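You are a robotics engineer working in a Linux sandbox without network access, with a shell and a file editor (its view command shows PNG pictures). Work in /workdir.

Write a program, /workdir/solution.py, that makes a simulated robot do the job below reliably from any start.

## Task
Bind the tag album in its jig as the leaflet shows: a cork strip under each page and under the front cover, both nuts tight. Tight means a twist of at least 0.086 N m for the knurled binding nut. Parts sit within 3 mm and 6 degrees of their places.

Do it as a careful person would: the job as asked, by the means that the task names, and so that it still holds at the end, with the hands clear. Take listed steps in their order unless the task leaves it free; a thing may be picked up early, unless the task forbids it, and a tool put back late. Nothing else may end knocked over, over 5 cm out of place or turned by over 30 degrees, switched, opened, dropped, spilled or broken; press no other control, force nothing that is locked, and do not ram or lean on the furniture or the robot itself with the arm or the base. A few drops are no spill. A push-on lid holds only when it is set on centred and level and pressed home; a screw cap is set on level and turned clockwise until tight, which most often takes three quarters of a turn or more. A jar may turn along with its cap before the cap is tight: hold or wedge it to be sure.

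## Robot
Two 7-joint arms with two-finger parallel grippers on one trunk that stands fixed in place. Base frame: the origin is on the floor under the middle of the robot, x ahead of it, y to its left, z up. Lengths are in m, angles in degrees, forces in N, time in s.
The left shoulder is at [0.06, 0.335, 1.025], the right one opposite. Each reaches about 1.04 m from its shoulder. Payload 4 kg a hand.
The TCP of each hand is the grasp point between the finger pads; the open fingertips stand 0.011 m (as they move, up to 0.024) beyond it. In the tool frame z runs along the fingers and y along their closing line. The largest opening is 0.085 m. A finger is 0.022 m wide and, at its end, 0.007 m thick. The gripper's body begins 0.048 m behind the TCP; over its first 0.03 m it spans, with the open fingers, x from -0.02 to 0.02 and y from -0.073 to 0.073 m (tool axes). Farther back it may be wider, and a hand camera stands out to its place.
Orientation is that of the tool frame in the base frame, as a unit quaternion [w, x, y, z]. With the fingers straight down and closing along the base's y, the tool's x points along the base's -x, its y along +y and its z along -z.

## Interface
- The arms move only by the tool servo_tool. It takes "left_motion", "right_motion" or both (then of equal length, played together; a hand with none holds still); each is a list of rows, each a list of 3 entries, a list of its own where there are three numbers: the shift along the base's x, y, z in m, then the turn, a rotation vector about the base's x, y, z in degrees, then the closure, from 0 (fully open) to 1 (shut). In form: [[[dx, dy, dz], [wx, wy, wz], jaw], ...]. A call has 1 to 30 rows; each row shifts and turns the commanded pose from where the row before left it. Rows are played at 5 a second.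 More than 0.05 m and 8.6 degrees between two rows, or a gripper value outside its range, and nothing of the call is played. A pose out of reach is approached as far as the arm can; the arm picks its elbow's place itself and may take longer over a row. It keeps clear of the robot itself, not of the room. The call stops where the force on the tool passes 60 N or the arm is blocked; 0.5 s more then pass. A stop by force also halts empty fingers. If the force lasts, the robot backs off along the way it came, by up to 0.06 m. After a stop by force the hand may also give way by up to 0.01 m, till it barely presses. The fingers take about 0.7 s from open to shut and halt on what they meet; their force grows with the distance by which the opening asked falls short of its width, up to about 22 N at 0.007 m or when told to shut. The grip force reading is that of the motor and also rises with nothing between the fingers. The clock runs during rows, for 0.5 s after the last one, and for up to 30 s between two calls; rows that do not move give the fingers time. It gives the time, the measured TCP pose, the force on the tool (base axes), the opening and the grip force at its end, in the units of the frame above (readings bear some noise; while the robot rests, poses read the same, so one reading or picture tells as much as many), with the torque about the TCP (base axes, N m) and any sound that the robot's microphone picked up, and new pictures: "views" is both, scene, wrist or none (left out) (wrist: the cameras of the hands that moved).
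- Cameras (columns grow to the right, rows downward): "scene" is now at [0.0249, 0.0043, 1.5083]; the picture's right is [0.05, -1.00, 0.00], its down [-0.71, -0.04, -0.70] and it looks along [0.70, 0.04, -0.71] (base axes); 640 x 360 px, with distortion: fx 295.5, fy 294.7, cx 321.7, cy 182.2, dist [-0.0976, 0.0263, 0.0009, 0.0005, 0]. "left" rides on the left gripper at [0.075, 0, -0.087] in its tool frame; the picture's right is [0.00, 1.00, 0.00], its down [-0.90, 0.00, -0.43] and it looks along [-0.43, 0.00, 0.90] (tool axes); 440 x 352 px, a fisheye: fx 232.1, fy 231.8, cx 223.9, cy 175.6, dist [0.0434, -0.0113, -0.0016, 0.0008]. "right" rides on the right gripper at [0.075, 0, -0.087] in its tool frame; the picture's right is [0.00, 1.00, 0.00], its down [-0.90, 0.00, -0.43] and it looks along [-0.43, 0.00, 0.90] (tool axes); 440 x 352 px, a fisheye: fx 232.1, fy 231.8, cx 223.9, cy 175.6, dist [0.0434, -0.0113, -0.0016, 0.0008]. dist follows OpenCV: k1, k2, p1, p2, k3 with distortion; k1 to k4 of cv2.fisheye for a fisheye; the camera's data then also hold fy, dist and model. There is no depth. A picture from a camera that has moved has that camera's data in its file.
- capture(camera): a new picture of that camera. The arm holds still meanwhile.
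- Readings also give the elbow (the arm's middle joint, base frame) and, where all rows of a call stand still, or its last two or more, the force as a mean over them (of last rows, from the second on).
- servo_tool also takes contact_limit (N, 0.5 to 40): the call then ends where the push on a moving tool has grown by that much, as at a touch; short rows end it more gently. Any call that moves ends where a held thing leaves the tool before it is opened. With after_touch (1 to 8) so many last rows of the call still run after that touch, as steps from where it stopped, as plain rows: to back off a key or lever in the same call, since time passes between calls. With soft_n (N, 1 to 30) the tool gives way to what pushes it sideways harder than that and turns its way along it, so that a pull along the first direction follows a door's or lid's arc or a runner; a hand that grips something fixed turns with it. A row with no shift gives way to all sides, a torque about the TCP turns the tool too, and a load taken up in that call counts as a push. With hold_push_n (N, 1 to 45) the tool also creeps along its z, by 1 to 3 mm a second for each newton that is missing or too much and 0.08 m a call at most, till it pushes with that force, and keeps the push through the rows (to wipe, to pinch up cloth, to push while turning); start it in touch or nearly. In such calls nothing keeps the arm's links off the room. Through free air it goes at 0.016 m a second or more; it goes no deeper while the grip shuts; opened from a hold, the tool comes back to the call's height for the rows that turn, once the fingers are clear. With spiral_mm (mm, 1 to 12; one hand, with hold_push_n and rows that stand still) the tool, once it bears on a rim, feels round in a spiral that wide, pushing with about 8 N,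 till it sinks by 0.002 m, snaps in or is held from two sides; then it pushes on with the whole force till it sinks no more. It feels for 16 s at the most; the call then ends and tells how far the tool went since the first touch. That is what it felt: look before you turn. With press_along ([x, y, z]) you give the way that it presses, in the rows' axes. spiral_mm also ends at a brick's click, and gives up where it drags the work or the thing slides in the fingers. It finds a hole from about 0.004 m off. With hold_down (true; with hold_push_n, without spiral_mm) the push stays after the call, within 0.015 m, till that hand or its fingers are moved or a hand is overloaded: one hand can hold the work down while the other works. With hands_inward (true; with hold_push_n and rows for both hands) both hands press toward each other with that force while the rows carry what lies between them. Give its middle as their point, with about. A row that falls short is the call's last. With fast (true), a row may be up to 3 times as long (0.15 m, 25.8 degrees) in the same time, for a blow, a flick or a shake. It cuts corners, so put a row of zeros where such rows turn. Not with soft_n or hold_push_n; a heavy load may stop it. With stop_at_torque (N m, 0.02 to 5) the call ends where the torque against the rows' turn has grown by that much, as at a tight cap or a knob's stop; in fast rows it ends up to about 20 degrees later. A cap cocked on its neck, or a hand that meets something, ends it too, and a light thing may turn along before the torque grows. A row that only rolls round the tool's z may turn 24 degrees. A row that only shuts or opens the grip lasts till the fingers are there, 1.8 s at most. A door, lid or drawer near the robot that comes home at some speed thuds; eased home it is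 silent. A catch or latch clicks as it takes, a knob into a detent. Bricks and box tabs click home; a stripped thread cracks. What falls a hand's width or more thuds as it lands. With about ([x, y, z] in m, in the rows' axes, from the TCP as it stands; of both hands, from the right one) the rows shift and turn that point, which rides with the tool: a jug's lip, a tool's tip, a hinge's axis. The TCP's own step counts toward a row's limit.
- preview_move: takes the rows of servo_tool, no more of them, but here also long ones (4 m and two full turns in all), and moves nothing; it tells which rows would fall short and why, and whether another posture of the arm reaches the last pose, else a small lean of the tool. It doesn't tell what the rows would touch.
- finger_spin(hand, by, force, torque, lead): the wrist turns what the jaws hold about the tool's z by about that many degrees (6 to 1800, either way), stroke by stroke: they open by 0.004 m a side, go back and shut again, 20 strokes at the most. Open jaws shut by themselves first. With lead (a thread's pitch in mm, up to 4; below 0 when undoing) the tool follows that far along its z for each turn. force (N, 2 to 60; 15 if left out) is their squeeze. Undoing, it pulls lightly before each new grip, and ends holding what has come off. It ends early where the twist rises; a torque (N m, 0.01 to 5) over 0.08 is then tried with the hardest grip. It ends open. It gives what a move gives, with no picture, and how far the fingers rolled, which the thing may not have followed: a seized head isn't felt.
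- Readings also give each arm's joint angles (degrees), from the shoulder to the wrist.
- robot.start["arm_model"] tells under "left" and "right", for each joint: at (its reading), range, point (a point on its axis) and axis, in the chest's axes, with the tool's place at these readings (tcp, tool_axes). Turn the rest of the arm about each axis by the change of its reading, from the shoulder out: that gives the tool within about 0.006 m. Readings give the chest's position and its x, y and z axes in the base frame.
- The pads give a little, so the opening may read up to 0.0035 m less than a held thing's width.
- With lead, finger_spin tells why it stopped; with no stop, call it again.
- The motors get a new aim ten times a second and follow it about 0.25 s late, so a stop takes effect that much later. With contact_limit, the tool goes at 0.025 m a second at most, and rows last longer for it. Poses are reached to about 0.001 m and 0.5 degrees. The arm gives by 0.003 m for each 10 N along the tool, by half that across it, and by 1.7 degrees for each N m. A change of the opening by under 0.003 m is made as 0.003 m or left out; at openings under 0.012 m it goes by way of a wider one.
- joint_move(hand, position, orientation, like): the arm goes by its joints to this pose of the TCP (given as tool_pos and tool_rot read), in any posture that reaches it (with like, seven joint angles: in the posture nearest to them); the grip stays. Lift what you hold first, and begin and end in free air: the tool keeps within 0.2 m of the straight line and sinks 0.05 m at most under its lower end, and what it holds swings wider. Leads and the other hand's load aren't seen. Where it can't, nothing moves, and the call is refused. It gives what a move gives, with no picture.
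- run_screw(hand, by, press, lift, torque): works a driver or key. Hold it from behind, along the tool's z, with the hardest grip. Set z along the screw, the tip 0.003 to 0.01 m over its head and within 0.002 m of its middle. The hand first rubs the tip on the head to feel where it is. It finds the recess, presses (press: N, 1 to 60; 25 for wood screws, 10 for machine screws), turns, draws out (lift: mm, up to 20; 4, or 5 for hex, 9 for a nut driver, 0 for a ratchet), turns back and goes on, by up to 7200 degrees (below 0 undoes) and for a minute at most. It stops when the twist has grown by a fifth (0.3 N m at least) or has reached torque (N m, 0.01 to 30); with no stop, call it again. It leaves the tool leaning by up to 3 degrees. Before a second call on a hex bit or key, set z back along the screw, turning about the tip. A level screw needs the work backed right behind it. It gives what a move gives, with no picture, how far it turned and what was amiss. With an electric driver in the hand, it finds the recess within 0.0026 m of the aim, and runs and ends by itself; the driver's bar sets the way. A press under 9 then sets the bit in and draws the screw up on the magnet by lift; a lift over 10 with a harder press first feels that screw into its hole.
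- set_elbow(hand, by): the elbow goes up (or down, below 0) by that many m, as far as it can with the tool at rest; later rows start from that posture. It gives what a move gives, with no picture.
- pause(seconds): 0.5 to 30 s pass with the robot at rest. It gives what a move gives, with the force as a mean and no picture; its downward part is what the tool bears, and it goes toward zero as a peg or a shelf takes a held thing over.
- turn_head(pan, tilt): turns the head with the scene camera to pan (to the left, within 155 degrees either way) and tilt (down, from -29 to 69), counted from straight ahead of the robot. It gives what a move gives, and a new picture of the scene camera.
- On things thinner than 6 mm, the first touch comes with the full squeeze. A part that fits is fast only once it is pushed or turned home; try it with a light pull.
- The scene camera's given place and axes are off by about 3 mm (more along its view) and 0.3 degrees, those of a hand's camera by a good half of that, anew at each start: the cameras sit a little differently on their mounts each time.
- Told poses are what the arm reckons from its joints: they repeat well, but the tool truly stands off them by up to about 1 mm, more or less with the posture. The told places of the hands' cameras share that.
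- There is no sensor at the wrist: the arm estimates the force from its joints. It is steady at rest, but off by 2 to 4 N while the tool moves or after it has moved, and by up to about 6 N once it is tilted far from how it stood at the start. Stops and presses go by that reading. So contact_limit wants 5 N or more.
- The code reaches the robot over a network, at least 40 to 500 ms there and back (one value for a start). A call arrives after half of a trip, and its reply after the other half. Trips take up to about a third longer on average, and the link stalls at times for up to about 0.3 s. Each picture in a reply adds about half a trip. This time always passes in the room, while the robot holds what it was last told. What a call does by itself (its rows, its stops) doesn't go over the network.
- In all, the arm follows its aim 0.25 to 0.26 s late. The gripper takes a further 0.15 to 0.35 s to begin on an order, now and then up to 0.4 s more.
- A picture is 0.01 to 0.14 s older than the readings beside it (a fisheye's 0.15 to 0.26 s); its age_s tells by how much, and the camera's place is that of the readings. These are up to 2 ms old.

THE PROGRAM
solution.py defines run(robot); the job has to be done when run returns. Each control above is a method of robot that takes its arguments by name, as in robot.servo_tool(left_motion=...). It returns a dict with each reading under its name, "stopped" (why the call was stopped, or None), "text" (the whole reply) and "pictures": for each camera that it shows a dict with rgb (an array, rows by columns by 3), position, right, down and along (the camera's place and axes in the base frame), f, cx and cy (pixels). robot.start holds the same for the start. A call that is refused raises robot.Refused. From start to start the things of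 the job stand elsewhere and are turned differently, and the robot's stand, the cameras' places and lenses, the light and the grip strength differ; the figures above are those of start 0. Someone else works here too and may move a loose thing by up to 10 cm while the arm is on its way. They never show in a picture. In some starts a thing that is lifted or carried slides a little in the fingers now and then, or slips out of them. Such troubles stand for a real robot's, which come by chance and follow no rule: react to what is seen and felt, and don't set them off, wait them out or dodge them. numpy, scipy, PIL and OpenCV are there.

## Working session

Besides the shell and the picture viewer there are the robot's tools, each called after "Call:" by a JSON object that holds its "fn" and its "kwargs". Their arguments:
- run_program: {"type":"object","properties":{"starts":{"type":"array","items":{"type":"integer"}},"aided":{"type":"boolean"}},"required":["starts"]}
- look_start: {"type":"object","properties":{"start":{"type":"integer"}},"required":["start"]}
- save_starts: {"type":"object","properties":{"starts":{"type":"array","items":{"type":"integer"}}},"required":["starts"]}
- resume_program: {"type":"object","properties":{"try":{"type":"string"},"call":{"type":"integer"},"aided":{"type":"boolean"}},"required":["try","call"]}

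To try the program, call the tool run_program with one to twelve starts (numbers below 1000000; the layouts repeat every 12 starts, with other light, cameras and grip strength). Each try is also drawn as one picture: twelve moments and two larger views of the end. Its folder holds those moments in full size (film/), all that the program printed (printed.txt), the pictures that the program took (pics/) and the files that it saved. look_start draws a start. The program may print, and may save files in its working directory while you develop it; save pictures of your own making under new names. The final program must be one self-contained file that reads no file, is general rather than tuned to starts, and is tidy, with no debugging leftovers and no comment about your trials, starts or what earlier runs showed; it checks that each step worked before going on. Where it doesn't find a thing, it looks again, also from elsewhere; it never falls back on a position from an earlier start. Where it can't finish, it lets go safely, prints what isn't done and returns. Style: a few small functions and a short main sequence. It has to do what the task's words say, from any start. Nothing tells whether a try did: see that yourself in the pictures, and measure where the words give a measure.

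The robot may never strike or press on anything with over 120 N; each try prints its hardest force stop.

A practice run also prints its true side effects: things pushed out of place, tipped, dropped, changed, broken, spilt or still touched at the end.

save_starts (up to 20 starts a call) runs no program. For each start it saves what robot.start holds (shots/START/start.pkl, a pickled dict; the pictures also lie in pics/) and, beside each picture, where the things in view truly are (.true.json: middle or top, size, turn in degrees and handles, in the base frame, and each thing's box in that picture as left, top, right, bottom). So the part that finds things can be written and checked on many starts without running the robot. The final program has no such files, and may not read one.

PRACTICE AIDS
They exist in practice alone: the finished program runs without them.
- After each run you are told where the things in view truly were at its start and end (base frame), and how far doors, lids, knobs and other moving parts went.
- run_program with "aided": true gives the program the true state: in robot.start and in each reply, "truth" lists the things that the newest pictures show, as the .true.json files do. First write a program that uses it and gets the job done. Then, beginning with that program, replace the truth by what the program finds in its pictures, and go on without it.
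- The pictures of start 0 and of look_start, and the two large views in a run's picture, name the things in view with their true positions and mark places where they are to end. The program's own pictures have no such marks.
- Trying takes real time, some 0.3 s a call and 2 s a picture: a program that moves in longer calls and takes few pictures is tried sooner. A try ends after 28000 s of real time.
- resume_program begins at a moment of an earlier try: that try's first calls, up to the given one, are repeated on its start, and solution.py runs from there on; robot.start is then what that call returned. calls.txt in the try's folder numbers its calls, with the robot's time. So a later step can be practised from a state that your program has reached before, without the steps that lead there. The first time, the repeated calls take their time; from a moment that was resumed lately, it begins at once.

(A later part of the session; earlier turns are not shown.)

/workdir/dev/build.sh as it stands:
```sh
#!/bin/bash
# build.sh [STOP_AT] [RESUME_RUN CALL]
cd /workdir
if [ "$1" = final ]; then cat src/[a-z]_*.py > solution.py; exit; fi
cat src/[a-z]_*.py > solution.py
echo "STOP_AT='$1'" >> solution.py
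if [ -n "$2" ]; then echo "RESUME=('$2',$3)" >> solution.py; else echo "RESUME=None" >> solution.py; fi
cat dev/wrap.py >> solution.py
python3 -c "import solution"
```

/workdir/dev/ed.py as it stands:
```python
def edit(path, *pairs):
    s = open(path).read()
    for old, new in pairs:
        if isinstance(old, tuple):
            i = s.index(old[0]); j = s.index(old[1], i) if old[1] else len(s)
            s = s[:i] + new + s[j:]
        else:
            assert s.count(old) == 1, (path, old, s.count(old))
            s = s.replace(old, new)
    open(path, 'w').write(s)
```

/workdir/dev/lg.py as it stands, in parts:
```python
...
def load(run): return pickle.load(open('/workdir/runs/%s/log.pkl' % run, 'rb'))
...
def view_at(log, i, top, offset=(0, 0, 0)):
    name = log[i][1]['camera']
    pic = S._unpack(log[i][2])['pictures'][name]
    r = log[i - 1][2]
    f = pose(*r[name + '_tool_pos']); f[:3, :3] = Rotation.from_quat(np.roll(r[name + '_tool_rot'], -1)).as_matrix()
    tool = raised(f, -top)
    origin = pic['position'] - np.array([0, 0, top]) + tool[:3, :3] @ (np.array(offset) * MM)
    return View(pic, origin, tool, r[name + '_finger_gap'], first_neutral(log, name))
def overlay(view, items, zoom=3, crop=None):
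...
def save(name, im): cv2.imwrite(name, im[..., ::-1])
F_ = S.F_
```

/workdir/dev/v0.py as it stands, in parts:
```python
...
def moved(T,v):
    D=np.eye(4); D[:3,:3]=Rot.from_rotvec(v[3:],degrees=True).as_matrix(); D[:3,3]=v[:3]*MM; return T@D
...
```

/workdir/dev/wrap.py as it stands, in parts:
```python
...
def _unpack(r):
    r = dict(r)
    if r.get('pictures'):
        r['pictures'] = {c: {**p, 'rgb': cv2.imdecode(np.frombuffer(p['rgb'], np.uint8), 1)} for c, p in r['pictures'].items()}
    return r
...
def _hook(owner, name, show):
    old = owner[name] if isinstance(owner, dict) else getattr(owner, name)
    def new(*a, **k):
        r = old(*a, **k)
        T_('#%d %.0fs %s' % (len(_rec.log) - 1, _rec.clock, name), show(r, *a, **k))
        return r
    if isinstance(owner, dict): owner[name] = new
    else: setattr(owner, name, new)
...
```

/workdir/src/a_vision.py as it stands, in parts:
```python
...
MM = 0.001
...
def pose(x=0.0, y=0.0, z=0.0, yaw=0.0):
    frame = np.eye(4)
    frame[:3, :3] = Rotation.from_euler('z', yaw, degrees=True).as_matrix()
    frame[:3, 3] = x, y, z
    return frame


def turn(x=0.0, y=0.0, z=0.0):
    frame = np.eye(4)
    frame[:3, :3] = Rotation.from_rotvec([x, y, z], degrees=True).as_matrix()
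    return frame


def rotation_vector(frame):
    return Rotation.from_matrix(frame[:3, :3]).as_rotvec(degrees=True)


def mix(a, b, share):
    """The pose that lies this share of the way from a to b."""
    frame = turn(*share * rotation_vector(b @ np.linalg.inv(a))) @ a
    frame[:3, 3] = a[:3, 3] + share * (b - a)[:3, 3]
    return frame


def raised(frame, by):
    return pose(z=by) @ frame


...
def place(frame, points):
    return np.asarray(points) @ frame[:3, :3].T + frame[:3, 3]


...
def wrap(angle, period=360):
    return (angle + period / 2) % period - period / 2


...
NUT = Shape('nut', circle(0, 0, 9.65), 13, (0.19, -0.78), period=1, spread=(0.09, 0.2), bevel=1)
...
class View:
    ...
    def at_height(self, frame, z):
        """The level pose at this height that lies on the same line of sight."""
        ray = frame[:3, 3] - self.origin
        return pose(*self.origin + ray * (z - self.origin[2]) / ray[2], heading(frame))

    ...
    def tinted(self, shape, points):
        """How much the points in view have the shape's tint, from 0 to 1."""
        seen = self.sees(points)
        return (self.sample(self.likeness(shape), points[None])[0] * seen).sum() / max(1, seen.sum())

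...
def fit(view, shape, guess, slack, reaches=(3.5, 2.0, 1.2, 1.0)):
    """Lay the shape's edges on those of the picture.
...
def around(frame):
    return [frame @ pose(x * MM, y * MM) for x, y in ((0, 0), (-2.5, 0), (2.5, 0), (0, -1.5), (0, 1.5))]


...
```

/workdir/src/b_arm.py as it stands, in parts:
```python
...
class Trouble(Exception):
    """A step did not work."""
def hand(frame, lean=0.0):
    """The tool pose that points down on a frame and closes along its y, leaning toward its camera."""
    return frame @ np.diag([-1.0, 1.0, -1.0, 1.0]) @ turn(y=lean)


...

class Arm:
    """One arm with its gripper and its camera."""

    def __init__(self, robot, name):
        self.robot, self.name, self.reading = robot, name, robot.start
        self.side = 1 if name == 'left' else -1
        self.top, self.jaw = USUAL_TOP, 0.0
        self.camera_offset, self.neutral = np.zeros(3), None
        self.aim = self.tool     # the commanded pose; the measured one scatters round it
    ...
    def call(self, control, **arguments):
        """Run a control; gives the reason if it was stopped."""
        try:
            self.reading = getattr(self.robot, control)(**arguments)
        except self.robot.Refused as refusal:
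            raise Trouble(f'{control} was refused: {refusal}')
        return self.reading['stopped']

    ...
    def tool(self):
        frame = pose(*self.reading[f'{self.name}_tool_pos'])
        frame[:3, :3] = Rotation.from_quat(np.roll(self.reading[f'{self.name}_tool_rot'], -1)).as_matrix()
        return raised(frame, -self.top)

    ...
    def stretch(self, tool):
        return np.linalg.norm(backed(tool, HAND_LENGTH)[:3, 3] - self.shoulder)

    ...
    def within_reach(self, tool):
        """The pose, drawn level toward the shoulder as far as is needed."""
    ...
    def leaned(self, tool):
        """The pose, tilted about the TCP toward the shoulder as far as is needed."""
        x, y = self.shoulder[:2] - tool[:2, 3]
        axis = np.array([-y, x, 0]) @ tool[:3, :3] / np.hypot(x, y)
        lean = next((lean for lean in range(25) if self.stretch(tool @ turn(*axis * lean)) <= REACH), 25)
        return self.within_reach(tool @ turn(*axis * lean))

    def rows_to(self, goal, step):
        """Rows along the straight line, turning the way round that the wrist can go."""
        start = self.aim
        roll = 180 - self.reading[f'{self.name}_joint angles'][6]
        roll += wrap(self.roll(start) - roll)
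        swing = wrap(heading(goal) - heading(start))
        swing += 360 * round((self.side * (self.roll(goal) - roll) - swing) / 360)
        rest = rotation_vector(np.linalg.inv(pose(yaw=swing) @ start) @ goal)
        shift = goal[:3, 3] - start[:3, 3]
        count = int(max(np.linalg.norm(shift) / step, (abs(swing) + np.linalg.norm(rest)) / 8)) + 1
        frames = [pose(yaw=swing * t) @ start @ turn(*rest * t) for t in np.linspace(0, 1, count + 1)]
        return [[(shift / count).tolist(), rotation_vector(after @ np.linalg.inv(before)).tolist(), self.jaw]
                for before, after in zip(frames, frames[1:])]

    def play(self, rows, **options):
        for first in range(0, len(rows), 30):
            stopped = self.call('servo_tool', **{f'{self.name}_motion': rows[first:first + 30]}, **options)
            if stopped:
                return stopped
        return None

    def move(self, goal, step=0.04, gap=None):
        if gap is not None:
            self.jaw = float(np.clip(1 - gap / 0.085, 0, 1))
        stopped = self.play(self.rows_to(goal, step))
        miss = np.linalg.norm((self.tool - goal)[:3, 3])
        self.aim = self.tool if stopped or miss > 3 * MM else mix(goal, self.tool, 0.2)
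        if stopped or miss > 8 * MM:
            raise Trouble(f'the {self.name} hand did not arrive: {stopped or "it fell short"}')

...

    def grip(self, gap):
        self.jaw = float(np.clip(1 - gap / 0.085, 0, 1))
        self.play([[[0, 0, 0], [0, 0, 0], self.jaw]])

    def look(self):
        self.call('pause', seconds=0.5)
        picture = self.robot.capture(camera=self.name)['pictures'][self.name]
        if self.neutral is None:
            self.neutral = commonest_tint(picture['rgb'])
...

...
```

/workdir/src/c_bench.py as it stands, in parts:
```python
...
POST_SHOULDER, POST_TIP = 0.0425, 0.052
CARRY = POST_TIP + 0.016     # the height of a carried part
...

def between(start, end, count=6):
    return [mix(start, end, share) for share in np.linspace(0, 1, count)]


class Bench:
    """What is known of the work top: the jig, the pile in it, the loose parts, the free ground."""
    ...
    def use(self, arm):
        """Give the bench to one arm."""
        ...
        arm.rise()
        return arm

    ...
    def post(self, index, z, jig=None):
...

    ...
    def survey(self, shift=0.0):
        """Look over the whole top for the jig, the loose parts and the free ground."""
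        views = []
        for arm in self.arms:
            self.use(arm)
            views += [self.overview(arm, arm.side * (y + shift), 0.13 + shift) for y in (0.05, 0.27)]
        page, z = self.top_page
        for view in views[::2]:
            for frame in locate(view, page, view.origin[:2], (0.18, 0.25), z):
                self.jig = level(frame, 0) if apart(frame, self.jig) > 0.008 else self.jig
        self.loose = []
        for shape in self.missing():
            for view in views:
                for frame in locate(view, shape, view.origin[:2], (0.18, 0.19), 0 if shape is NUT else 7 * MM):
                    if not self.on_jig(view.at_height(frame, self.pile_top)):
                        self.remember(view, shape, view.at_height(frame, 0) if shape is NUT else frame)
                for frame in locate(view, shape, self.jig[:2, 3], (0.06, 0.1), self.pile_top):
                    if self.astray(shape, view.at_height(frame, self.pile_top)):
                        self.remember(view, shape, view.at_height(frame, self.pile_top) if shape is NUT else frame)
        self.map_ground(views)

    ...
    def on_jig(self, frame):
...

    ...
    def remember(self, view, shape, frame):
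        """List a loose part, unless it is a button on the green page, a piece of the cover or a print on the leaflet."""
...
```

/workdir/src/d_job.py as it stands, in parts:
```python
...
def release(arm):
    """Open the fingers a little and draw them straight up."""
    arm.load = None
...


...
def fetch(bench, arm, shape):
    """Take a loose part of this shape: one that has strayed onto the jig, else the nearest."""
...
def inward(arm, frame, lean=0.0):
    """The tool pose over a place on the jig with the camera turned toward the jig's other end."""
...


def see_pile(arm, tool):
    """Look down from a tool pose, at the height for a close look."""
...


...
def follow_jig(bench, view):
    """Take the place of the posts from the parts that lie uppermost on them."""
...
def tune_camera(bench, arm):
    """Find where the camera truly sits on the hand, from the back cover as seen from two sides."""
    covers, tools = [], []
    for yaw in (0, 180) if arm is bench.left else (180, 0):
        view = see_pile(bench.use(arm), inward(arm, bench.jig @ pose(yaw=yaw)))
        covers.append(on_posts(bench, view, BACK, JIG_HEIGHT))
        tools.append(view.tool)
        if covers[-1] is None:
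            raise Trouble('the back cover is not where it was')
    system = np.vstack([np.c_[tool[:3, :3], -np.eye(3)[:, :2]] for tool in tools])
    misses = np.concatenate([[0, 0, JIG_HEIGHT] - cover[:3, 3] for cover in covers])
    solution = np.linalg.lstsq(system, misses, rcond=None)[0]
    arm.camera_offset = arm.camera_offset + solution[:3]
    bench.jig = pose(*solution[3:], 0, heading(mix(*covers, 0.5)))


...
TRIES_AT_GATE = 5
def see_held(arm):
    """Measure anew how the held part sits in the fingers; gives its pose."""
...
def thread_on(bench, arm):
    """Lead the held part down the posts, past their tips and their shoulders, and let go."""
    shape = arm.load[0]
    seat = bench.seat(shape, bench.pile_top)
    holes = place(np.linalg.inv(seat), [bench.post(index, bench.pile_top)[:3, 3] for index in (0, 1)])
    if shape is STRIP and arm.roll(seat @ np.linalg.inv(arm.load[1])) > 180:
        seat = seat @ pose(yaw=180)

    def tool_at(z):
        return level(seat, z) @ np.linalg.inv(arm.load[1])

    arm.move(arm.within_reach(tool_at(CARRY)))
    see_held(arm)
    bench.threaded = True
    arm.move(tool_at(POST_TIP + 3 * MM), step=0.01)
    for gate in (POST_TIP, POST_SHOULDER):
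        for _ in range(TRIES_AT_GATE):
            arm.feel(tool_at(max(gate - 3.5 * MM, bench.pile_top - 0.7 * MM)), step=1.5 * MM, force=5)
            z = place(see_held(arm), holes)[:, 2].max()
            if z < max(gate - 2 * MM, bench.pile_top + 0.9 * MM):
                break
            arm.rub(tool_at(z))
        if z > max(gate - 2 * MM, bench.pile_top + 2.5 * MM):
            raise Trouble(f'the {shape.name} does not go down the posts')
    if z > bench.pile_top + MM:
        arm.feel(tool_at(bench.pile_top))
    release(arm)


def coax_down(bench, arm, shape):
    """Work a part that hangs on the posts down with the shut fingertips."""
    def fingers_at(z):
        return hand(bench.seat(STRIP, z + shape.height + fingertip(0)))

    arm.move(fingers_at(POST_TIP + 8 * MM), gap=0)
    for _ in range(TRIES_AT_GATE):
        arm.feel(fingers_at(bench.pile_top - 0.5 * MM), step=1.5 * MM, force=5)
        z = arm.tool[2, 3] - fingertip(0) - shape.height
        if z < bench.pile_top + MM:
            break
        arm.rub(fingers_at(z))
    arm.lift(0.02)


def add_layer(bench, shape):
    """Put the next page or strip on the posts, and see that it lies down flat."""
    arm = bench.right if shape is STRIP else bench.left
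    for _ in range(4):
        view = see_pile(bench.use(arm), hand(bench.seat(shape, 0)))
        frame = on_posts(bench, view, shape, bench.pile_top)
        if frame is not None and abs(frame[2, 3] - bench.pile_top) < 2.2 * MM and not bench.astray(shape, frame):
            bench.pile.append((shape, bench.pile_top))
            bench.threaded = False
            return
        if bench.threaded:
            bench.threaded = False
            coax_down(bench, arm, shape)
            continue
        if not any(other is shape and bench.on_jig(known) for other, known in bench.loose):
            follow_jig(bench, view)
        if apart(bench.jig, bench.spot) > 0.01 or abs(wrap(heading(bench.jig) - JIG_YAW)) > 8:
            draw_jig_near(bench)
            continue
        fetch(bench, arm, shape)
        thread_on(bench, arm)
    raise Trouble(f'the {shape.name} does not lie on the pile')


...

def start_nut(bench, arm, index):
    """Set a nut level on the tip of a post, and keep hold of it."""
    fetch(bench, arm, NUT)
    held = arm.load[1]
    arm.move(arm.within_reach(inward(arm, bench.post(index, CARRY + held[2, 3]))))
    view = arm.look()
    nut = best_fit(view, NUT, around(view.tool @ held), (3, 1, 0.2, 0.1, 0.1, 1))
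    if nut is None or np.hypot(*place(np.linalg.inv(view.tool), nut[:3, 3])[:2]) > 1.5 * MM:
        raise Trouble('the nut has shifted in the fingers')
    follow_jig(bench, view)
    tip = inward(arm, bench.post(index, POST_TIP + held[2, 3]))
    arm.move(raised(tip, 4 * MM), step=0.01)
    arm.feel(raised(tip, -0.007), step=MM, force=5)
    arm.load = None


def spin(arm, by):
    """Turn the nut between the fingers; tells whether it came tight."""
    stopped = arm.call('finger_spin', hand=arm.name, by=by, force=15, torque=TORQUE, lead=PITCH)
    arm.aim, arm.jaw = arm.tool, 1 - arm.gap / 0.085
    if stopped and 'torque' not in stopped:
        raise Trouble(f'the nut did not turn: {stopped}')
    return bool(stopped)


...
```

```bash
cd /workdir && sed -n 160,237p runs/013_start17/trace.txt | cut -c1-200; grep -n "tune_camera" runs/013_start17/trace.txt | cut -c1-200
```

```text
#355 709s on_posts front cover q0.97 [640.3 -25.9 40.7 y-89.41 t0.10] true 640 -26 41 y-89 t0
#359 716s close_in nut [690.2 91.6 0.0 y0.00 t0.00] true 690 91 0 y22 t0 tool [690.2 91.6 26.4 y15.00 t0.00]
#360 720s feel left False off [-0.81 -0.06 0.83 | 0.10 0.13 0.18] F [2.0, -0.7, 0.7]
#361 722s feel left False off [-0.91 -0.09 1.13 | 0.08 0.24 0.18] F [0.9, 0.1, 0.1]
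#362 723s clasp gap 0.0197
#367 731s TROUBLE the nut has shifted in the fingers
#371 739s feel left False off [-0.08 -0.08 0.50 | -0.24 0.08 -0.17] F [2.0, -2.3, 0.8]
#373 742s set_down [690.2 91.6 0.0 y0.00 t0.00]
#376 746s let_go 
#389 769s survey jig [640.3 -25.9 0.0 y-89.41 t0.00] nut[559 -125 0 y0] nut[689 91 0 y0] nut[671 29 43 y0]
#393 778s on_posts front cover q0.98 [640.2 -26.0 40.5 y-89.43 t0.08] true 640 -26 41 y-89 t0
#397 786s TROUBLE the nut is not where it was
#397 786s let_go 
#410 806s survey jig [640.2 -26.0 0.0 y-89.43 t0.00] nut[690 91 0 y0] nut[557 -125 0 y0]
#414 816s on_posts front cover q0.98 [640.2 -26.0 40.8 y-89.43 t0.04] true 640 -26 41 y-89 t0
#418 822s close_in nut [689.6 91.6 0.0 y0.00 t0.00] true 689 91 0 y24 t0 tool [689.6 91.6 26.4 y15.00 t0.00]
#419 826s feel left False off [-0.55 0.59 -0.07 | 0.14 -0.21 -0.17] F [0.6, 0.2, 2.4]
#420 828s feel left False off [-0.33 0.13 -0.47 | 0.08 0.24 -0.17] F [0.6, -0.7, 1.2]
#421 830s clasp gap 0.0197
#426 837s on_posts front cover q0.92 [640.3 -26.0 41.2 y-89.45 t0.02] true 640 -26 41 y-89 t0
#428 843s feel left True off [0.47 0.69 -3.90 | 0.00 0.00 0.23] F [1.8, -1.1, 1.1]
#428 843s start_nut q0.92 tool [659.3 3.7 75.7 y90.32 t0.00] post [660.0 4.2 0.0 y-89.45 t0.00]
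   #429 finger_spin: fingers rolled: 720.0
#429 901s spin 720 False tool [659.1 3.5 75.2 y90.32 t0.92]
   #431 finger_spin: fingers rolled: 820.0
#431 963s spin 1800 False tool [659.3 2.9 69.4 y-9.40 t0.47]
   #432 finger_spin: fingers rolled: 631.0 / stopped: the twist at the wrist rose to the torque asked for
#432 1028s spin 720 True tool [659.4 2.6 70.3 y109.22 t0.67]
   #433 finger_spin: fingers rolled: 29.0 / stopped: the twist at the wrist rose to the torque asked for
#433 1042s spin 180 True tool [659.8 2.6 70.2 y75.37 t0.67]
#438 1051s feel left True off [-0.18 0.09 -12.00 | -0.02 -0.16 -0.09] F [1.6, -1.1, 2.8]
#440 1056s feel left True off [-0.35 0.24 -11.40 | -0.02 -0.16 -0.09] F [1.0, -0.3, 2.2]
#441 1057s touch left 57.10 at [659.7 2.5 57.0 y75.37 t0.00]
#441 1057s attempt STEP fasten [0] True
#446 1067s on_posts front cover q0.95 [639.0 -29.0 40.5 y-90.23 t0.04] true 639 -28 41 y-90 t0
#450 1074s close_in nut [557.5 -126.5 0.0 y0.00 t0.00] true 558 -126 0 y-77 t0 tool [557.5 -126.5 26.4 y-165.00 t0.00]
#451 1078s feel right False off [0.45 0.91 -0.37 | -0.11 -0.01 -0.17] F [-0.3, -0.5, -1.0]
#452 1080s feel right False off [0.48 0.40 -0.47 | -0.11 -0.01 -0.17] F [-1.0, -0.4, -0.8]
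#453 1082s clasp gap 0.0199
#458 1089s TROUBLE the nut has shifted in the fingers
#462 1097s feel right False off [0.63 0.24 -0.50 | 0.13 -0.10 -0.17] F [-1.4, -1.4, -1.3]
#464 1100s set_down [557.5 -126.5 0.0 y0.00 t0.00]
#467 1104s let_go 
#481 1126s survey jig [639.0 -29.0 0.0 y-90.23 t0.00] nut[558 -126 0 y0]
#484 1133s on_posts front cover q0.95 [638.8 -29.1 40.6 y-90.21 t0.08] true 639 -28 41 y-90 t0
#488 1140s close_in nut [556.8 -127.3 0.0 y0.00 t0.00] true 558 -127 0 y-78 t0 tool [556.8 -127.3 26.4 y-165.00 t0.00]
#489 1144s feel right False off [-0.20 -0.03 0.33 | -0.01 0.11 0.18] F [-0.8, -0.3, -0.5]
#490 1146s feel right False off [-0.83 0.00 0.13 | -0.01 0.11 0.18] F [-1.0, -1.2, 0.0]
#491 1148s clasp gap 0.0199
#496 1155s TROUBLE the nut has shifted in the fingers
#500 1164s feel right False off [0.02 -0.08 0.20 | 0.11 0.01 -0.17] F [-1.3, -1.9, 0.6]
#502 1166s set_down [556.8 -127.3 0.0 y0.00 t0.00]
#505 1170s let_go 
#519 1194s survey jig [638.8 -29.1 0.0 y-90.21 t0.00] nut[557 -126 0 y0]
#522 1201s on_posts front cover q0.95 [638.8 -29.0 40.5 y-90.23 t0.04] true 639 -28 41 y-90 t0
#526 1208s close_in nut [557.3 -127.3 -0.0 y0.00 t0.00] true 558 -127 0 y-77 t0 tool [557.3 -127.3 26.4 y-150.00 t0.00]
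#527 1211s feel right False off [0.47 -0.14 0.53 | -0.11 -0.03 -0.27] F [0.5, 0.2, -1.0]
#528 1213s feel right False off [0.93 -0.33 0.53 | -0.14 0.08 -0.27] F [-0.2, -0.4, 0.2]
#529 1215s clasp gap 0.0197
#534 1222s TROUBLE the nut has shifted in the fingers
#538 1230s feel right False off [1.02 -0.28 0.40 | 0.00 0.00 0.20] F [-0.4, -1.0, -0.6]
#540 1233s set_down [557.3 -127.3 -0.0 y0.00 t0.00]
#543 1237s let_go 
#557 1259s survey jig [638.8 -29.0 0.0 y-90.23 t0.00] nut[558 -126 0 y0]
#560 1267s on_posts front cover q0.96 [638.8 -28.8 40.7 y-90.23 t0.08] true 639 -28 41 y-90 t0
#564 1273s close_in nut [557.4 -127.0 0.0 y0.00 t0.00] true 558 -127 0 y-77 t0 tool [557.4 -127.0 26.4 y-150.00 t0.00]
#565 1277s feel right False off [-0.67 0.73 0.03 | -0.14 0.08 0.09] F [-0.8, -1.2, 0.5]
#566 1279s feel right False off [-0.83 0.41 0.53 | -0.14 0.08 0.09] F [0.1, -1.1, -1.0]
#567 1281s clasp gap 0.0192
#572 1288s TROUBLE the nut has shifted in the fingers
#576 1296s feel right False off [-0.56 0.34 -0.00 | 0.22 0.06 -0.13] F [-0.4, -1.7, -0.5]
#578 1299s set_down [557.4 -127.0 0.0 y0.00 t0.00]
#581 1303s let_go 
#581 1303s attempt STEP fasten [1] False
#585 1311s on_posts front cover q0.90 [639.6 -28.0 41.0 y-90.15 t0.08] true 639 -28 41 y-90 t0
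#588 1320s feel left False off [-0.34 -0.03 -0.98 | 0.07 0.10 -0.04] F [2.0, -0.9, 1.3]
#596 1334s on_posts front cover q0.84 [674.4 -38.8 40.6 y-90.93 t0.09] true 674 -39 41 y-91 t0
#596 1334s attempt STEP put_jig_back [] True
9:#34 81s tune_camera right top 0.8012 offset [ 1.01 -0.65 -1.22] jig [674.5 -40.7 0.0 y-90.00 t0.00] true 675 -40 17 y-90 t0
17:#51 117s tune_camera left top 0.8010 offset [-0.75  0.3   1.82] jig [675.5 -39.8 0.0 y-89.98 t0.00] true 675 -40 17 y-90 t0
32:#90 190s tune_camera left top 0.8010 offset [-0.76  0.29  1.67] jig [639.4 -27.1 0.0 y-89.46 t0.00] true 639 -28 17 y-90 t0
36:#99 209s tune_camera right top 0.8012 offset [ 1.02 -0.75 -1.26] jig [638.7 -28.1 0.0 y-89.44 t0.00] true 639 -28 17 y-90 t0
```

```bash
cd /workdir && cat > dev/t9.py <<'EOF'
import sys; sys.path.insert(0, '/workdir/dev')
from lg import *
log = load('013_start17')
ims = []
for i, top, off in ((367, .8010, (-.76, .29, 1.67)), (426, .8010, (-.76, .29, 1.67)), (458, .8012, (1.02, -.75, -1.26)), (496, .8012, (1.02, -.75, -1.26)), (534, .8012, (1.02, -.75, -1.26)), (572, .8012, (1.02, -.75, -1.26))):
    assert log[i][0] == 'capture', log[i][0]
    v = view_at(log, i, top, off)
    held = np.linalg.inv(hand(pose(z=0.0264)))
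    res = [fit(v, NUT, g, (3, 1, 0.2, 0.1, 0.1, 1)) for g in around(v.tool @ held)]
    print(i, [(np.round(place(np.linalg.inv(v.tool), f[:3, 3]) * 1e3, 1).tolist(), round(s, 2)) for f, s in res])
    f = max(res, key=lambda r: r[1])[0]
    inside = NUT.edges[NUT.rim, :3] - 4 * MM * NUT.edges[NUT.rim, 3:]
    print('   tint', v.tinted(NUT, place(f, inside)), 'true', [t['centre'] for t in log[i][2]['truth'] if 'nut' in t['name']], np.round(f[:3, 3], 4))
    ims.append(overlay(v, [(NUT, f, (255, 0, 0))], zoom=4, crop=(170, 160, 280, 260)))
save('/tmp/o.png', np.vstack([np.hstack(ims[:3]), np.hstack(ims[3:])]))
EOF
python3 dev/t9.py
```

```text
367 [([0.9, -0.1, 26.4], np.float64(0.56)), ([1.0, -0.1, 26.4], np.float64(0.61)), ([-0.4, -0.2, 26.4], np.float64(0.53)), ([0.9, -0.5, 26.4], np.float64(0.58)), ([0.8, 0.6, 26.4], np.float64(0.47))]
   tint 0.3968435839602822 true [[0.66, 0.003, 0.875], [0.558, -0.126, 0.806]] [0.6604 0.0035 0.0678]
426 [([0.8, 0.2, 26.4], np.float64(0.61)), ([0.8, 0.3, 26.4], np.float64(0.63)), ([-0.5, 0.0, 26.4], np.float64(0.5)), ([0.7, 0.0, 26.4], np.float64(0.58)), ([0.8, 0.4, 26.4], np.float64(0.64))]
   tint 0.42448380118922185 true [[0.66, 0.003, 0.875], [0.558, -0.126, 0.806]] [0.6594 0.0032 0.0686]
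458 [([1.1, -0.3, 26.4], np.float64(0.55)), ([1.1, -0.2, 26.4], np.float64(0.57)), ([-0.8, -0.2, 26.4], np.float64(0.5)), ([0.9, -1.0, 26.4], np.float64(0.66)), ([1.2, 0.5, 26.4], np.float64(0.52))]
   tint 0.647904446250514 true [[0.66, 0.002, 0.851], [0.659, -0.079, 0.874]] [ 0.6579 -0.0783  0.0684]
496 [([1.6, -0.2, 26.4], np.float64(0.57)), ([1.6, -0.2, 26.4], np.float64(0.65)), ([-2.1, 0.5, 26.4], np.float64(0.52)), ([1.4, -0.8, 26.4], np.float64(0.61)), ([1.4, 0.4, 26.4], np.float64(0.52))]
   tint 0.6109762693706312 true [[0.66, 0.002, 0.851], [0.659, -0.078, 0.874]] [ 0.6583 -0.0782  0.068 ]
534 [([0.1, -0.4, 26.4], np.float64(0.49)), ([0.4, -0.4, 26.4], np.float64(0.6)), ([-1.4, -0.4, 26.4], np.float64(0.44)), ([0.0, -0.9, 26.4], np.float64(0.57)), ([0.4, 0.5, 26.4], np.float64(0.42))]
   tint 0.6379950172022769 true [[0.66, 0.002, 0.851], [0.659, -0.079, 0.874]] [ 0.6589 -0.0786  0.0681]
572 [([0.3, -0.3, 26.4], np.float64(0.48)), ([2.0, -0.4, 26.4], np.float64(0.52)), ([0.0, -0.4, 26.4], np.float64(0.56)), ([1.3, -1.2, 26.4], np.float64(0.52)), ([1.4, 0.9, 26.4], np.float64(0.57))]
   tint 0.6611573068719161 true [[0.66, 0.002, 0.851], [0.659, -0.079, 0.874]] [ 0.6598 -0.0786  0.0683]
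```

View /tmp/o.png

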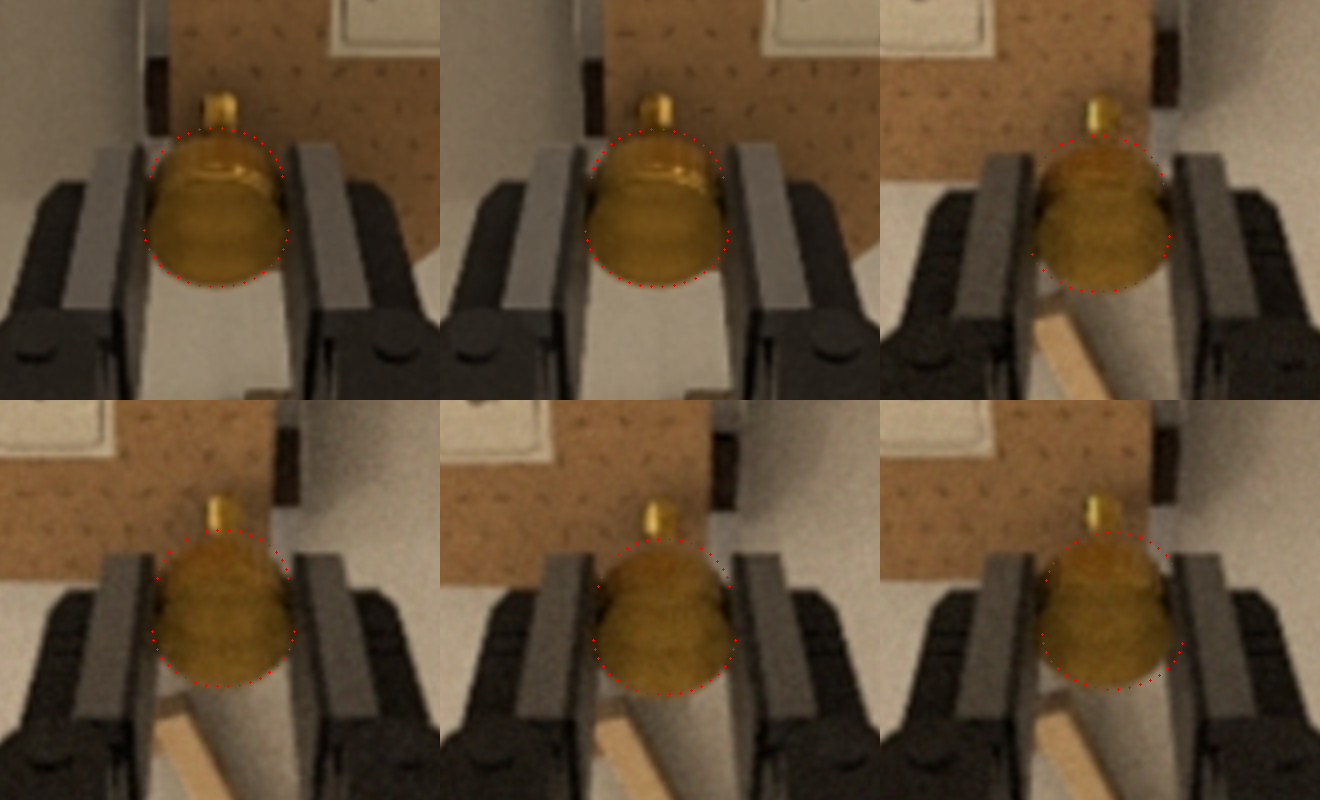

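```bash
cd /workdir && grep -h -B1 "start_nut" runs/01[12]*/trace.txt | cut -c1-170; grep -n -B4 -A6 "left the tool" runs/012_start12/trace.txt | cut -c1-210
```

```text
#417 603s feel left True off [-0.66 0.16 -3.90 | -0.16 -0.00 -0.14] F [2.1, -1.1, 2.1]
#417 603s start_nut q0.93 tool [666.9 30.1 74.8 y90.97 t0.16] post [667.1 29.4 0.0 y-89.17 t0.00]
--
#382 548s feel left True off [0.31 -0.51 -4.40 | -0.24 0.08 -0.16] F [-1.3, 0.1, 1.7]
#382 548s start_nut q0.93 tool [666.4 26.5 75.1 y90.08 t0.26] post [665.9 26.8 0.0 y-90.08 t0.00]
--
#430 606s feel left True off [-0.26 -0.18 -4.00 | 0.08 0.08 0.00] F [-0.1, 0.0, -0.4]
#430 606s start_nut q0.93 tool [666.6 21.0 74.5 y89.60 t0.11] post [666.4 20.7 0.0 y-90.40 t0.00]
--
#480 871s feel right True off [-0.41 0.70 -3.90 | 0.08 0.24 -0.06] F [0.2, -0.3, 0.6]
#480 871s start_nut q0.90 tool [667.6 -61.9 75.1 y-89.19 t0.26] post [666.9 -61.5 0.0 y-89.25 t0.00]
79-#222 339s clasp gap 0.0560
80-#227 346s see_held q0.92 [646.6 -1.6 68.0 y-89.34 t0.56] hand [-0.14 -0.49 17.12 | -0.18 -0.26 -0.02] true 648 -1 67 y-89 t1
81-#229 349s feel left False off [-0.02 0.25 0.52 | 0.22 -0.01 0.04] F [0.7, 0.7, 0.4]
82-#231 350s see_held q0.89 [646.6 -1.3 47.7 y-89.37 t0.16] hand [0.06 -0.80 17.31 | -0.56 -0.26 0.02] true 648 -1 47 y-89 t0
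83:   #233 servo_tool: stopped in row 6 (left hand): the held thing left the tool; the commanded pose is now the measured one
84-#233 353s feel left True off [0.19 -0.29 -0.70 | -0.16 -0.01 0.08] F [0.8, -1.1, 1.4]
85-#235 354s see_held q0.96 [647.0 -1.3 34.0 y-89.40 t0.28] hand [-0.02 -0.21 22.47 | -0.65 -0.12 0.04] true 648 -1 33 y-89 t0
86-#236 356s feel left False off [0.07 0.31 -0.94 | -0.33 0.05 0.10] F [0.9, -1.5, 1.7]
87-#242 361s on_posts pink page q0.98 [646.6 -1.4 33.9 y-89.43 t0.04] true 648 -1 33 y-89 t0
88-#242 361s attempt STEP add_layer ['pink page'] True
89-#247 371s on_posts cork strip q0.73 None 
--
125-#331 481s on_posts front cover q0.96 [647.6 -1.0 42.0 y-89.16 t0.15] true 648 0 41 y-89 t1
126-#336 488s close_in nut [632.3 111.6 0.0 y0.00 t0.00] true 633 112 0 y-16 t0 tool [632.3 111.6 26.4 y-180.00 t0.00]
127-#338 491s feel left False off [0.66 0.71 1.03 | -0.11 -0.00 -0.11] F [0.4, 0.2, 1.5]
128-#339 492s clasp gap 0.0192
129:   #342 servo_tool: stopped in row 4 (left hand): the held thing left the tool; the commanded pose is now the measured one
130:#342 496s TROUBLE the left hand did not arrive: stopped in row 4 (left hand): the held thing left the tool; the commanded pose is now the measured one
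131-#346 500s let_go 
132-#359 516s survey jig [647.6 -1.0 0.0 y-89.16 t0.00] nut[637 -117 0 y0] nut[642 112 0 y0]
133-#363 525s on_posts front cover q0.97 [647.7 -1.0 42.0 y-89.18 t0.09] true 648 0 41 y-89 t1
134-#368 532s close_in nut [640.7 112.6 0.0 y0.00 t0.00] true 642 113 0 y-17 t0 tool [640.7 112.6 26.4 y165.00 t0.00]
135-#370 535s feel left False off [-0.14 -0.60 0.53 | -0.11 0.01 -0.18] F [0.4, -0.6, -0.4]
136-#371 536s clasp gap 0.0200
--
161-#435 822s on_posts front cover q0.91 [648.3 -2.2 40.7 y-89.14 t0.12] true 648 -1 41 y-89 t0
162-#440 828s close_in nut [637.4 -117.9 0.0 y0.00 t0.00] true 637 -117 0 y-62 t0 tool [637.4 -117.9 26.4 y-165.00 t0.00]
163-#442 831s feel right False off [-0.08 0.60 0.73 | 0.00 0.00 -0.06] F [-0.8, 0.5, 1.0]
164-#443 833s clasp gap 0.0192
165:   #445 servo_tool: stopped in row 3 (right hand): the held thing left the tool; the commanded pose is now the measured one
166:#445 835s TROUBLE the right hand did not arrive: stopped in row 3 (right hand): the held thing left the tool; the commanded pose is now the measured one
167-#449 840s let_go 
168-#463 859s survey jig [648.3 -2.2 0.0 y-89.14 t0.00] nut[671 24 0 y0] nut[641 -124 0 y0] nut[671 43 0 y0]
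169-#466 867s on_posts front cover q0.93 [648.3 -2.4 40.5 y-89.16 t0.08] true 648 -1 41 y-89 t0
170-#471 873s TROUBLE the nut is not where it was
171-#476 879s let_go 
172-#489 898s survey jig [648.3 -2.4 0.0 y-89.16 t0.00] nut[678 17 0 y0] nut[661 -217 0 y0] nut[679 48 0 y0]
```

```bash
cd /workdir && cp -r src dev/src_v2 && cat > /tmp/e1.py <<'EOF'
import sys; sys.path.insert(0, '/workdir/dev')
from ed import edit
edit('src/b_arm.py',
 (("    def rows_to(self, goal, step):", "    def grip(self, gap):"), '''    def path_to(self, goal, step):
        """Poses along the straight line, rolling the way round that the wrist can go."""
        start = self.aim
        roll = 180 - self.reading[f'{self.name}_joint angles'][6]
        roll += wrap(self.roll(start) - roll)
        axis = np.cross(start[:3, 2], goal[:3, 2])
        lean = np.degrees(axis / np.sinc(np.arctan2(np.linalg.norm(axis), start[:3, 2] @ goal[:3, 2]) / np.pi))
        spin = rotation_vector(np.linalg.inv(turn(*lean) @ start) @ goal)[2]
        spin += 360 * round((self.side * (roll - self.roll(goal)) - spin) / 360)
        shift = goal[:3, 3] - start[:3, 3]
        count = int(max(np.linalg.norm(shift) / step, np.hypot(spin, np.linalg.norm(lean)) / 8)) + 1
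        return [moved(start @ turn(z=spin * share), shift * share, lean * share)
                for share in np.arange(1, count + 1) / count]

    def follow(self, path, **options):
        """Go through these poses, in rows of whole tenths of a millimetre; gives the reason if it was stopped."""
        rows, now = [], self.aim
        for frame in path:
            shift = np.round((frame - now)[:3, 3], 4)
            rotation = np.round(rotation_vector(frame @ np.linalg.inv(now)), 2)
            rows.append([shift.tolist(), rotation.tolist(), self.jaw])
            now = moved(now, shift, rotation)
        for first in range(0, len(rows), 30):
            stopped = self.call('servo_tool', **{f'{self.name}_motion': rows[first:first + 30]}, **options)
            if stopped:
                self.aim = self.tool
                return stopped
        self.aim = now
        return None

    def move(self, goal, step=0.04, gap=None):
        if gap is not None:
            self.jaw = jaw_for(gap)
        stopped = self.follow(self.path_to(goal, step))
        miss = np.linalg.norm((self.tool - goal)[:3, 3])
        self.aim = mix(self.aim, self.tool, 1 if miss > 3 * MM else 0.1)
        if stopped or miss > 8 * MM:
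            raise Trouble(f'the {self.name} hand did not arrive: {stopped or "it fell short"}')

    def feel(self, goal, step=0.003, force=6):
        """Move gently; tells whether something was met on the way."""
        return bool(self.follow(self.path_to(goal, step), contact_limit=force))

    def rub(self, tool):
        """Sweep a small star round a pose while sinking from just under it, to bring holes over posts."""
        corners = [self.aim]
        for corner in range(8):
            angle, radius = np.radians(90 + 154 * corner), 1.5 * MM * (corner < 7)
            corners.append(tool @ pose(radius * np.cos(angle), radius * np.sin(angle), (0.6 + 0.12 * corner) * MM))
        self.follow([frame for start, end in zip(corners, corners[1:]) for frame in between(start, end, 4)[1:]])

'''),
 ('''        self.jaw = float(np.clip(1 - gap / 0.085, 0, 1))
        self.play([[[0, 0, 0], [0, 0, 0], self.jaw]])''', '''        self.jaw = jaw_for(gap)
        self.follow([self.aim])'''),
 ('''class Arm:''', '''def jaw_for(gap):
    return float(np.clip(1 - gap / 0.085, 0, 1))


class Arm:'''))
edit('src/a_vision.py',
 ('''def mix(a, b, share):
    """The pose that lies this share of the way from a to b."""
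    frame = turn(*share * rotation_vector(b @ np.linalg.inv(a))) @ a
    frame[:3, 3] = a[:3, 3] + share * (b - a)[:3, 3]
    return frame
''', '''def moved(frame, shift, rotation):
    """The pose shifted, and turned about its own origin, along and about the base's axes."""
    result = turn(*rotation) @ frame
    result[:3, 3] = frame[:3, 3] + shift
    return result


def mix(a, b, share):
    """The pose that lies this share of the way from a to b."""
    return moved(a, share * (b - a)[:3, 3], share * rotation_vector(b @ np.linalg.inv(a)))


def between(start, end, count=6):
    return [mix(start, end, share) for share in np.linspace(0, 1, count)]
'''))
edit('src/c_bench.py',
 ('''def between(start, end, count=6):
    return [mix(start, end, share) for share in np.linspace(0, 1, count)]


''', ''),
 ('''                        self.remember(view, shape, view.at_height(frame, 0) if shape is NUT else frame)
''', '''                        self.remember(view, shape, view.at_height(frame, 0) if shape is NUT else frame)
            for view in views[::2]:
'''))
edit('src/d_job.py',
 ('''    covers, tools = [], []
    for yaw in (0, 180) if arm is bench.left else (180, 0):
        view = see_pile(bench.use(arm), inward''', '''    covers, tools = [], []
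    bench.use(arm)
    for yaw in (0, 180) if arm is bench.left else (180, 0):
        view = see_pile(arm, inward'''),
 (('''    for gate in (POST_TIP, POST_SHOULDER):''', '''def coax_down'''), '''    for gate in (POST_TIP, POST_SHOULDER):
        for _ in range(TRIES_AT_GATE):
            arm.feel(tool_at(max(gate - 3.5 * MM, bench.pile_top - 0.7 * MM)), step=1.5 * MM, force=5)
            z = place(see_held(arm), holes)[:, 2].max()
            passed = z < max(gate - 2 * MM, bench.pile_top + 0.9 * MM)
            if passed:
                break
            arm.rub(tool_at(z))
        if z > POST_TIP - 2 * MM:
            raise Trouble(f'the {shape.name} does not go onto the posts')
    if passed and z > bench.pile_top + MM:
        arm.feel(tool_at(bench.pile_top))
    release(arm)


'''),
 ('''            bench.threaded = False
            return
''', '''            bench.threaded = False
            bench.loose = [(other, known) for other, known in bench.loose
                           if other is not shape or not bench.on_jig(known)]
            return
'''),
 (('''def start_nut(bench''', '''def spin('''), '''def nut_in_place(view, nut):
    """Whether the top of the held nut shows at this pose, judged by the rim that stands clear of the fingers."""
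    normals = np.array([pose(yaw=yaw)[:3, 0] for yaw in range(140, 221, 10)]) @ view.tool[:3, :3].T
    top = raised(nut, NUT.height - NUT.bevel)[:3, 3]
    rim = top + normals * NUT.width / 2
    edges, _ = nearest_edges(view, rim, normals, 5 * MM)
    offset = np.median(((edges - rim) * normals).sum(1))
    return abs(offset) < 2 * MM and view.tinted(NUT, top + normals * NUT.width / 4) > 0.1


def start_nut(bench, arm, index):
    """Set a nut level on the tip of a post, and keep hold of it."""
    fetch(bench, arm, NUT)
    held = arm.load[1]
    arm.move(arm.within_reach(inward(arm, bench.post(index, CARRY + held[2, 3]))))
    view = arm.look()
    if not nut_in_place(view, view.tool @ held):
        raise Trouble('the nut has shifted in the fingers')
    follow_jig(bench, view)
    tip = inward(arm, bench.post(index, POST_TIP + held[2, 3]))
    arm.move(raised(tip, 4 * MM), step=0.01)
    for _ in range(TRIES_AT_GATE):
        arm.feel(raised(tip, -0.007), step=MM, force=5)
        if arm.tool[2, 3] < tip[2, 3] - 1.5 * MM:
            arm.load = None
            return
        arm.rub(raised(tip, arm.tool[2, 3] - tip[2, 3]))
    raise Trouble('the nut does not go onto the post')


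'''),
 ("arm.aim, arm.jaw = arm.tool, 1 - arm.gap / 0.085", "arm.aim, arm.jaw = arm.tool, jaw_for(arm.gap)"))
EOF
python3 /tmp/e1.py && cat >> dev/hooks.py <<'EOF'
_ne = nearest_edges; _last = [None]
def nearest_edges(v, p, n, r):
    e, c = _ne(v, p, n, r); _last[0] = np.median(((e - p) * n).sum(1)); return e, c
_hook(_G, 'nut_in_place', lambda r, v, n: '%s offset %.2f' % (r, _last[0] / MM))
EOF
dev/build.sh "" && cat > dev/t9.py <<'EOF'
import sys; sys.path.insert(0, '/workdir/dev')
from lg import *
S._rec = type('R', (), dict(log=[0], clock=0))
log = load('013_start17')
for i, top, off in ((367, .8010, (-.76, .29, 1.67)), (426, .8010, (-.76, .29, 1.67)), (458, .8012, (1.02, -.75, -1.26)), (496, .8012, (1.02, -.75, -1.26)), (534, .8012, (1.02, -.75, -1.26)), (572, .8012, (1.02, -.75, -1.26))):
    v = view_at(log, i, top, off)
    held = np.linalg.inv(hand(pose(z=0.0264)))
    for dx in (0, 3, -3): S.nut_in_place(v, v.tool @ pose(dx * MM) @ held)
EOF
python3 dev/t9.py | paste - - -
cat > /tmp/t.py <<'EOF'
import sys; sys.path.insert(0, '/workdir/dev')
from lg import *
class Rb: pass
log = load('013_start15'); rb = Rb(); rb.start = S._unpack(log[30][2]); print(log[30][0])
a = Arm(rb, 'right')
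A = a.leaned(hand(pose(.775, .01, .082, -90 + 180))); B = a.leaned(hand(pose(.775, .01, .082, -90)))
a.aim = A
for f in a.path_to(B, .04): print(F_(f), round(a.stretch(f), 4), round(a.roll(f)))
print(F_(B), F_(A))
EOF
python3 /tmp/t.py
```

```text
#0 0s nut_in_place True offset -0.70	#0 0s nut_in_place True offset 1.90	#0 0s nut_in_place False offset -3.80
#0 0s nut_in_place True offset -0.70	#0 0s nut_in_place False offset 2.10	#0 0s nut_in_place False offset -3.50
#0 0s nut_in_place True offset -0.80	#0 0s nut_in_place True offset 1.80	#0 0s nut_in_place False offset -3.50
#0 0s nut_in_place True offset -1.50	#0 0s nut_in_place True offset 1.30	#0 0s nut_in_place False offset -4.10
#0 0s nut_in_place True offset 0.00	#0 0s nut_in_place False offset 2.60	#0 0s nut_in_place False offset -2.70
#0 0s nut_in_place True offset -1.70	#0 0s nut_in_place True offset 0.90	#0 0s nut_in_place False offset -4.40
captureTraceback (most recent call last):
  File "/tmp/t.py", line 5, in <module>
    a = Arm(rb, 'right')
  File "/workdir/solution.py", line 374, in __init__
    self.aim = self.tool     # the commanded pose; the measured one scatters round it
               ^^^^^^^^^
  File "/workdir/solution.py", line 391, in tool
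    frame = pose(*self.reading[f'{self.name}_tool_pos'])
                  ~~~~~~~~~~~~^^^^^^^^^^^^^^^^^^^^^^^^^
KeyError: 'right_tool_pos'
```

```bash
cd /workdir && cat > /tmp/e1.py <<'EOF'
import sys; sys.path.insert(0, '/workdir/dev')
from ed import edit
edit('src/d_job.py',
 (('''def nut_in_place''', '''def start_nut('''), '''def nut_offset(view, nut):
    """How much farther from the camera the held nut sits than this pose, by the rim that the fingers leave clear."""
    normals = np.array([pose(yaw=yaw)[:3, 0] for yaw in range(140, 221, 10)]) @ view.tool[:3, :3].T
    top = raised(nut, NUT.height - NUT.bevel)[:3, 3]
    rim = top + normals * NUT.width / 2
    edges, _ = nearest_edges(view, rim, normals, 5 * MM)
    offset = np.median(((edges - rim) * normals).sum(1))
    if abs(offset) > 2.5 * MM or view.tinted(NUT, top + normals * NUT.width / 4) < 0.1:
        raise Trouble('the nut has shifted in the fingers')
    return offset


'''),
 ('''    if not nut_in_place(view, view.tool @ held):
        raise Trouble('the nut has shifted in the fingers')
    follow_jig(bench, view)
    tip = inward(arm, bench.post(index, POST_TIP + held[2, 3]))
''', '''    follow_jig(bench, view)
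    tip = inward(arm, bench.post(index, POST_TIP + held[2, 3])) @ pose(x=nut_offset(view, view.tool @ held))
'''))
edit('dev/hooks.py', (('_ne = nearest_edges', None), "_hook(_G, 'nut_offset', lambda r, v, n: '%.2f' % (r / MM))\n"))
EOF
python3 /tmp/e1.py; dev/build.sh ""; sed -i 's/log\[30\]/log[29]/g' /tmp/t.py; python3 /tmp/t.py
```

```text
pause
[775.0 10.0 82.0 y97.06 t17.00] 0.7198 289
[775.0 10.0 82.0 y105.20 t17.00] 0.7198 281
[775.0 10.0 82.0 y113.37 t17.00] 0.7198 272
[775.0 10.0 82.0 y121.56 t17.00] 0.7198 264
[775.0 10.0 82.0 y129.72 t17.00] 0.7198 256
[775.0 10.0 82.0 y137.83 t17.00] 0.7198 248
[775.0 10.0 82.0 y145.88 t17.00] 0.7198 240
[775.0 10.0 82.0 y153.84 t17.00] 0.7198 232
[775.0 10.0 82.0 y161.71 t17.00] 0.7198 224
[775.0 10.0 82.0 y169.49 t17.00] 0.7198 216
[775.0 10.0 82.0 y177.18 t17.00] 0.7198 209
[775.0 10.0 82.0 y-175.22 t17.00] 0.7198 201
[775.0 10.0 82.0 y-167.67 t17.00] 0.7198 193
[775.0 10.0 82.0 y-160.17 t17.00] 0.7198 186
[775.0 10.0 82.0 y-152.68 t17.00] 0.7198 178
[775.0 10.0 82.0 y-145.19 t17.00] 0.7198 171
[775.0 10.0 82.0 y-137.67 t17.00] 0.7198 163
[775.0 10.0 82.0 y-130.10 t17.00] 0.7198 156
[775.0 10.0 82.0 y-122.46 t17.00] 0.7198 148
[775.0 10.0 82.0 y-114.74 t17.00] 0.7198 140
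[775.0 10.0 82.0 y-106.93 t17.00] 0.7198 133
[775.0 10.0 82.0 y-99.02 t17.00] 0.7198 125
[775.0 10.0 82.0 y-91.02 t17.00] 0.7198 117
[775.0 10.0 82.0 y-91.02 t17.00] [775.0 10.0 82.0 y88.98 t17.00]
```

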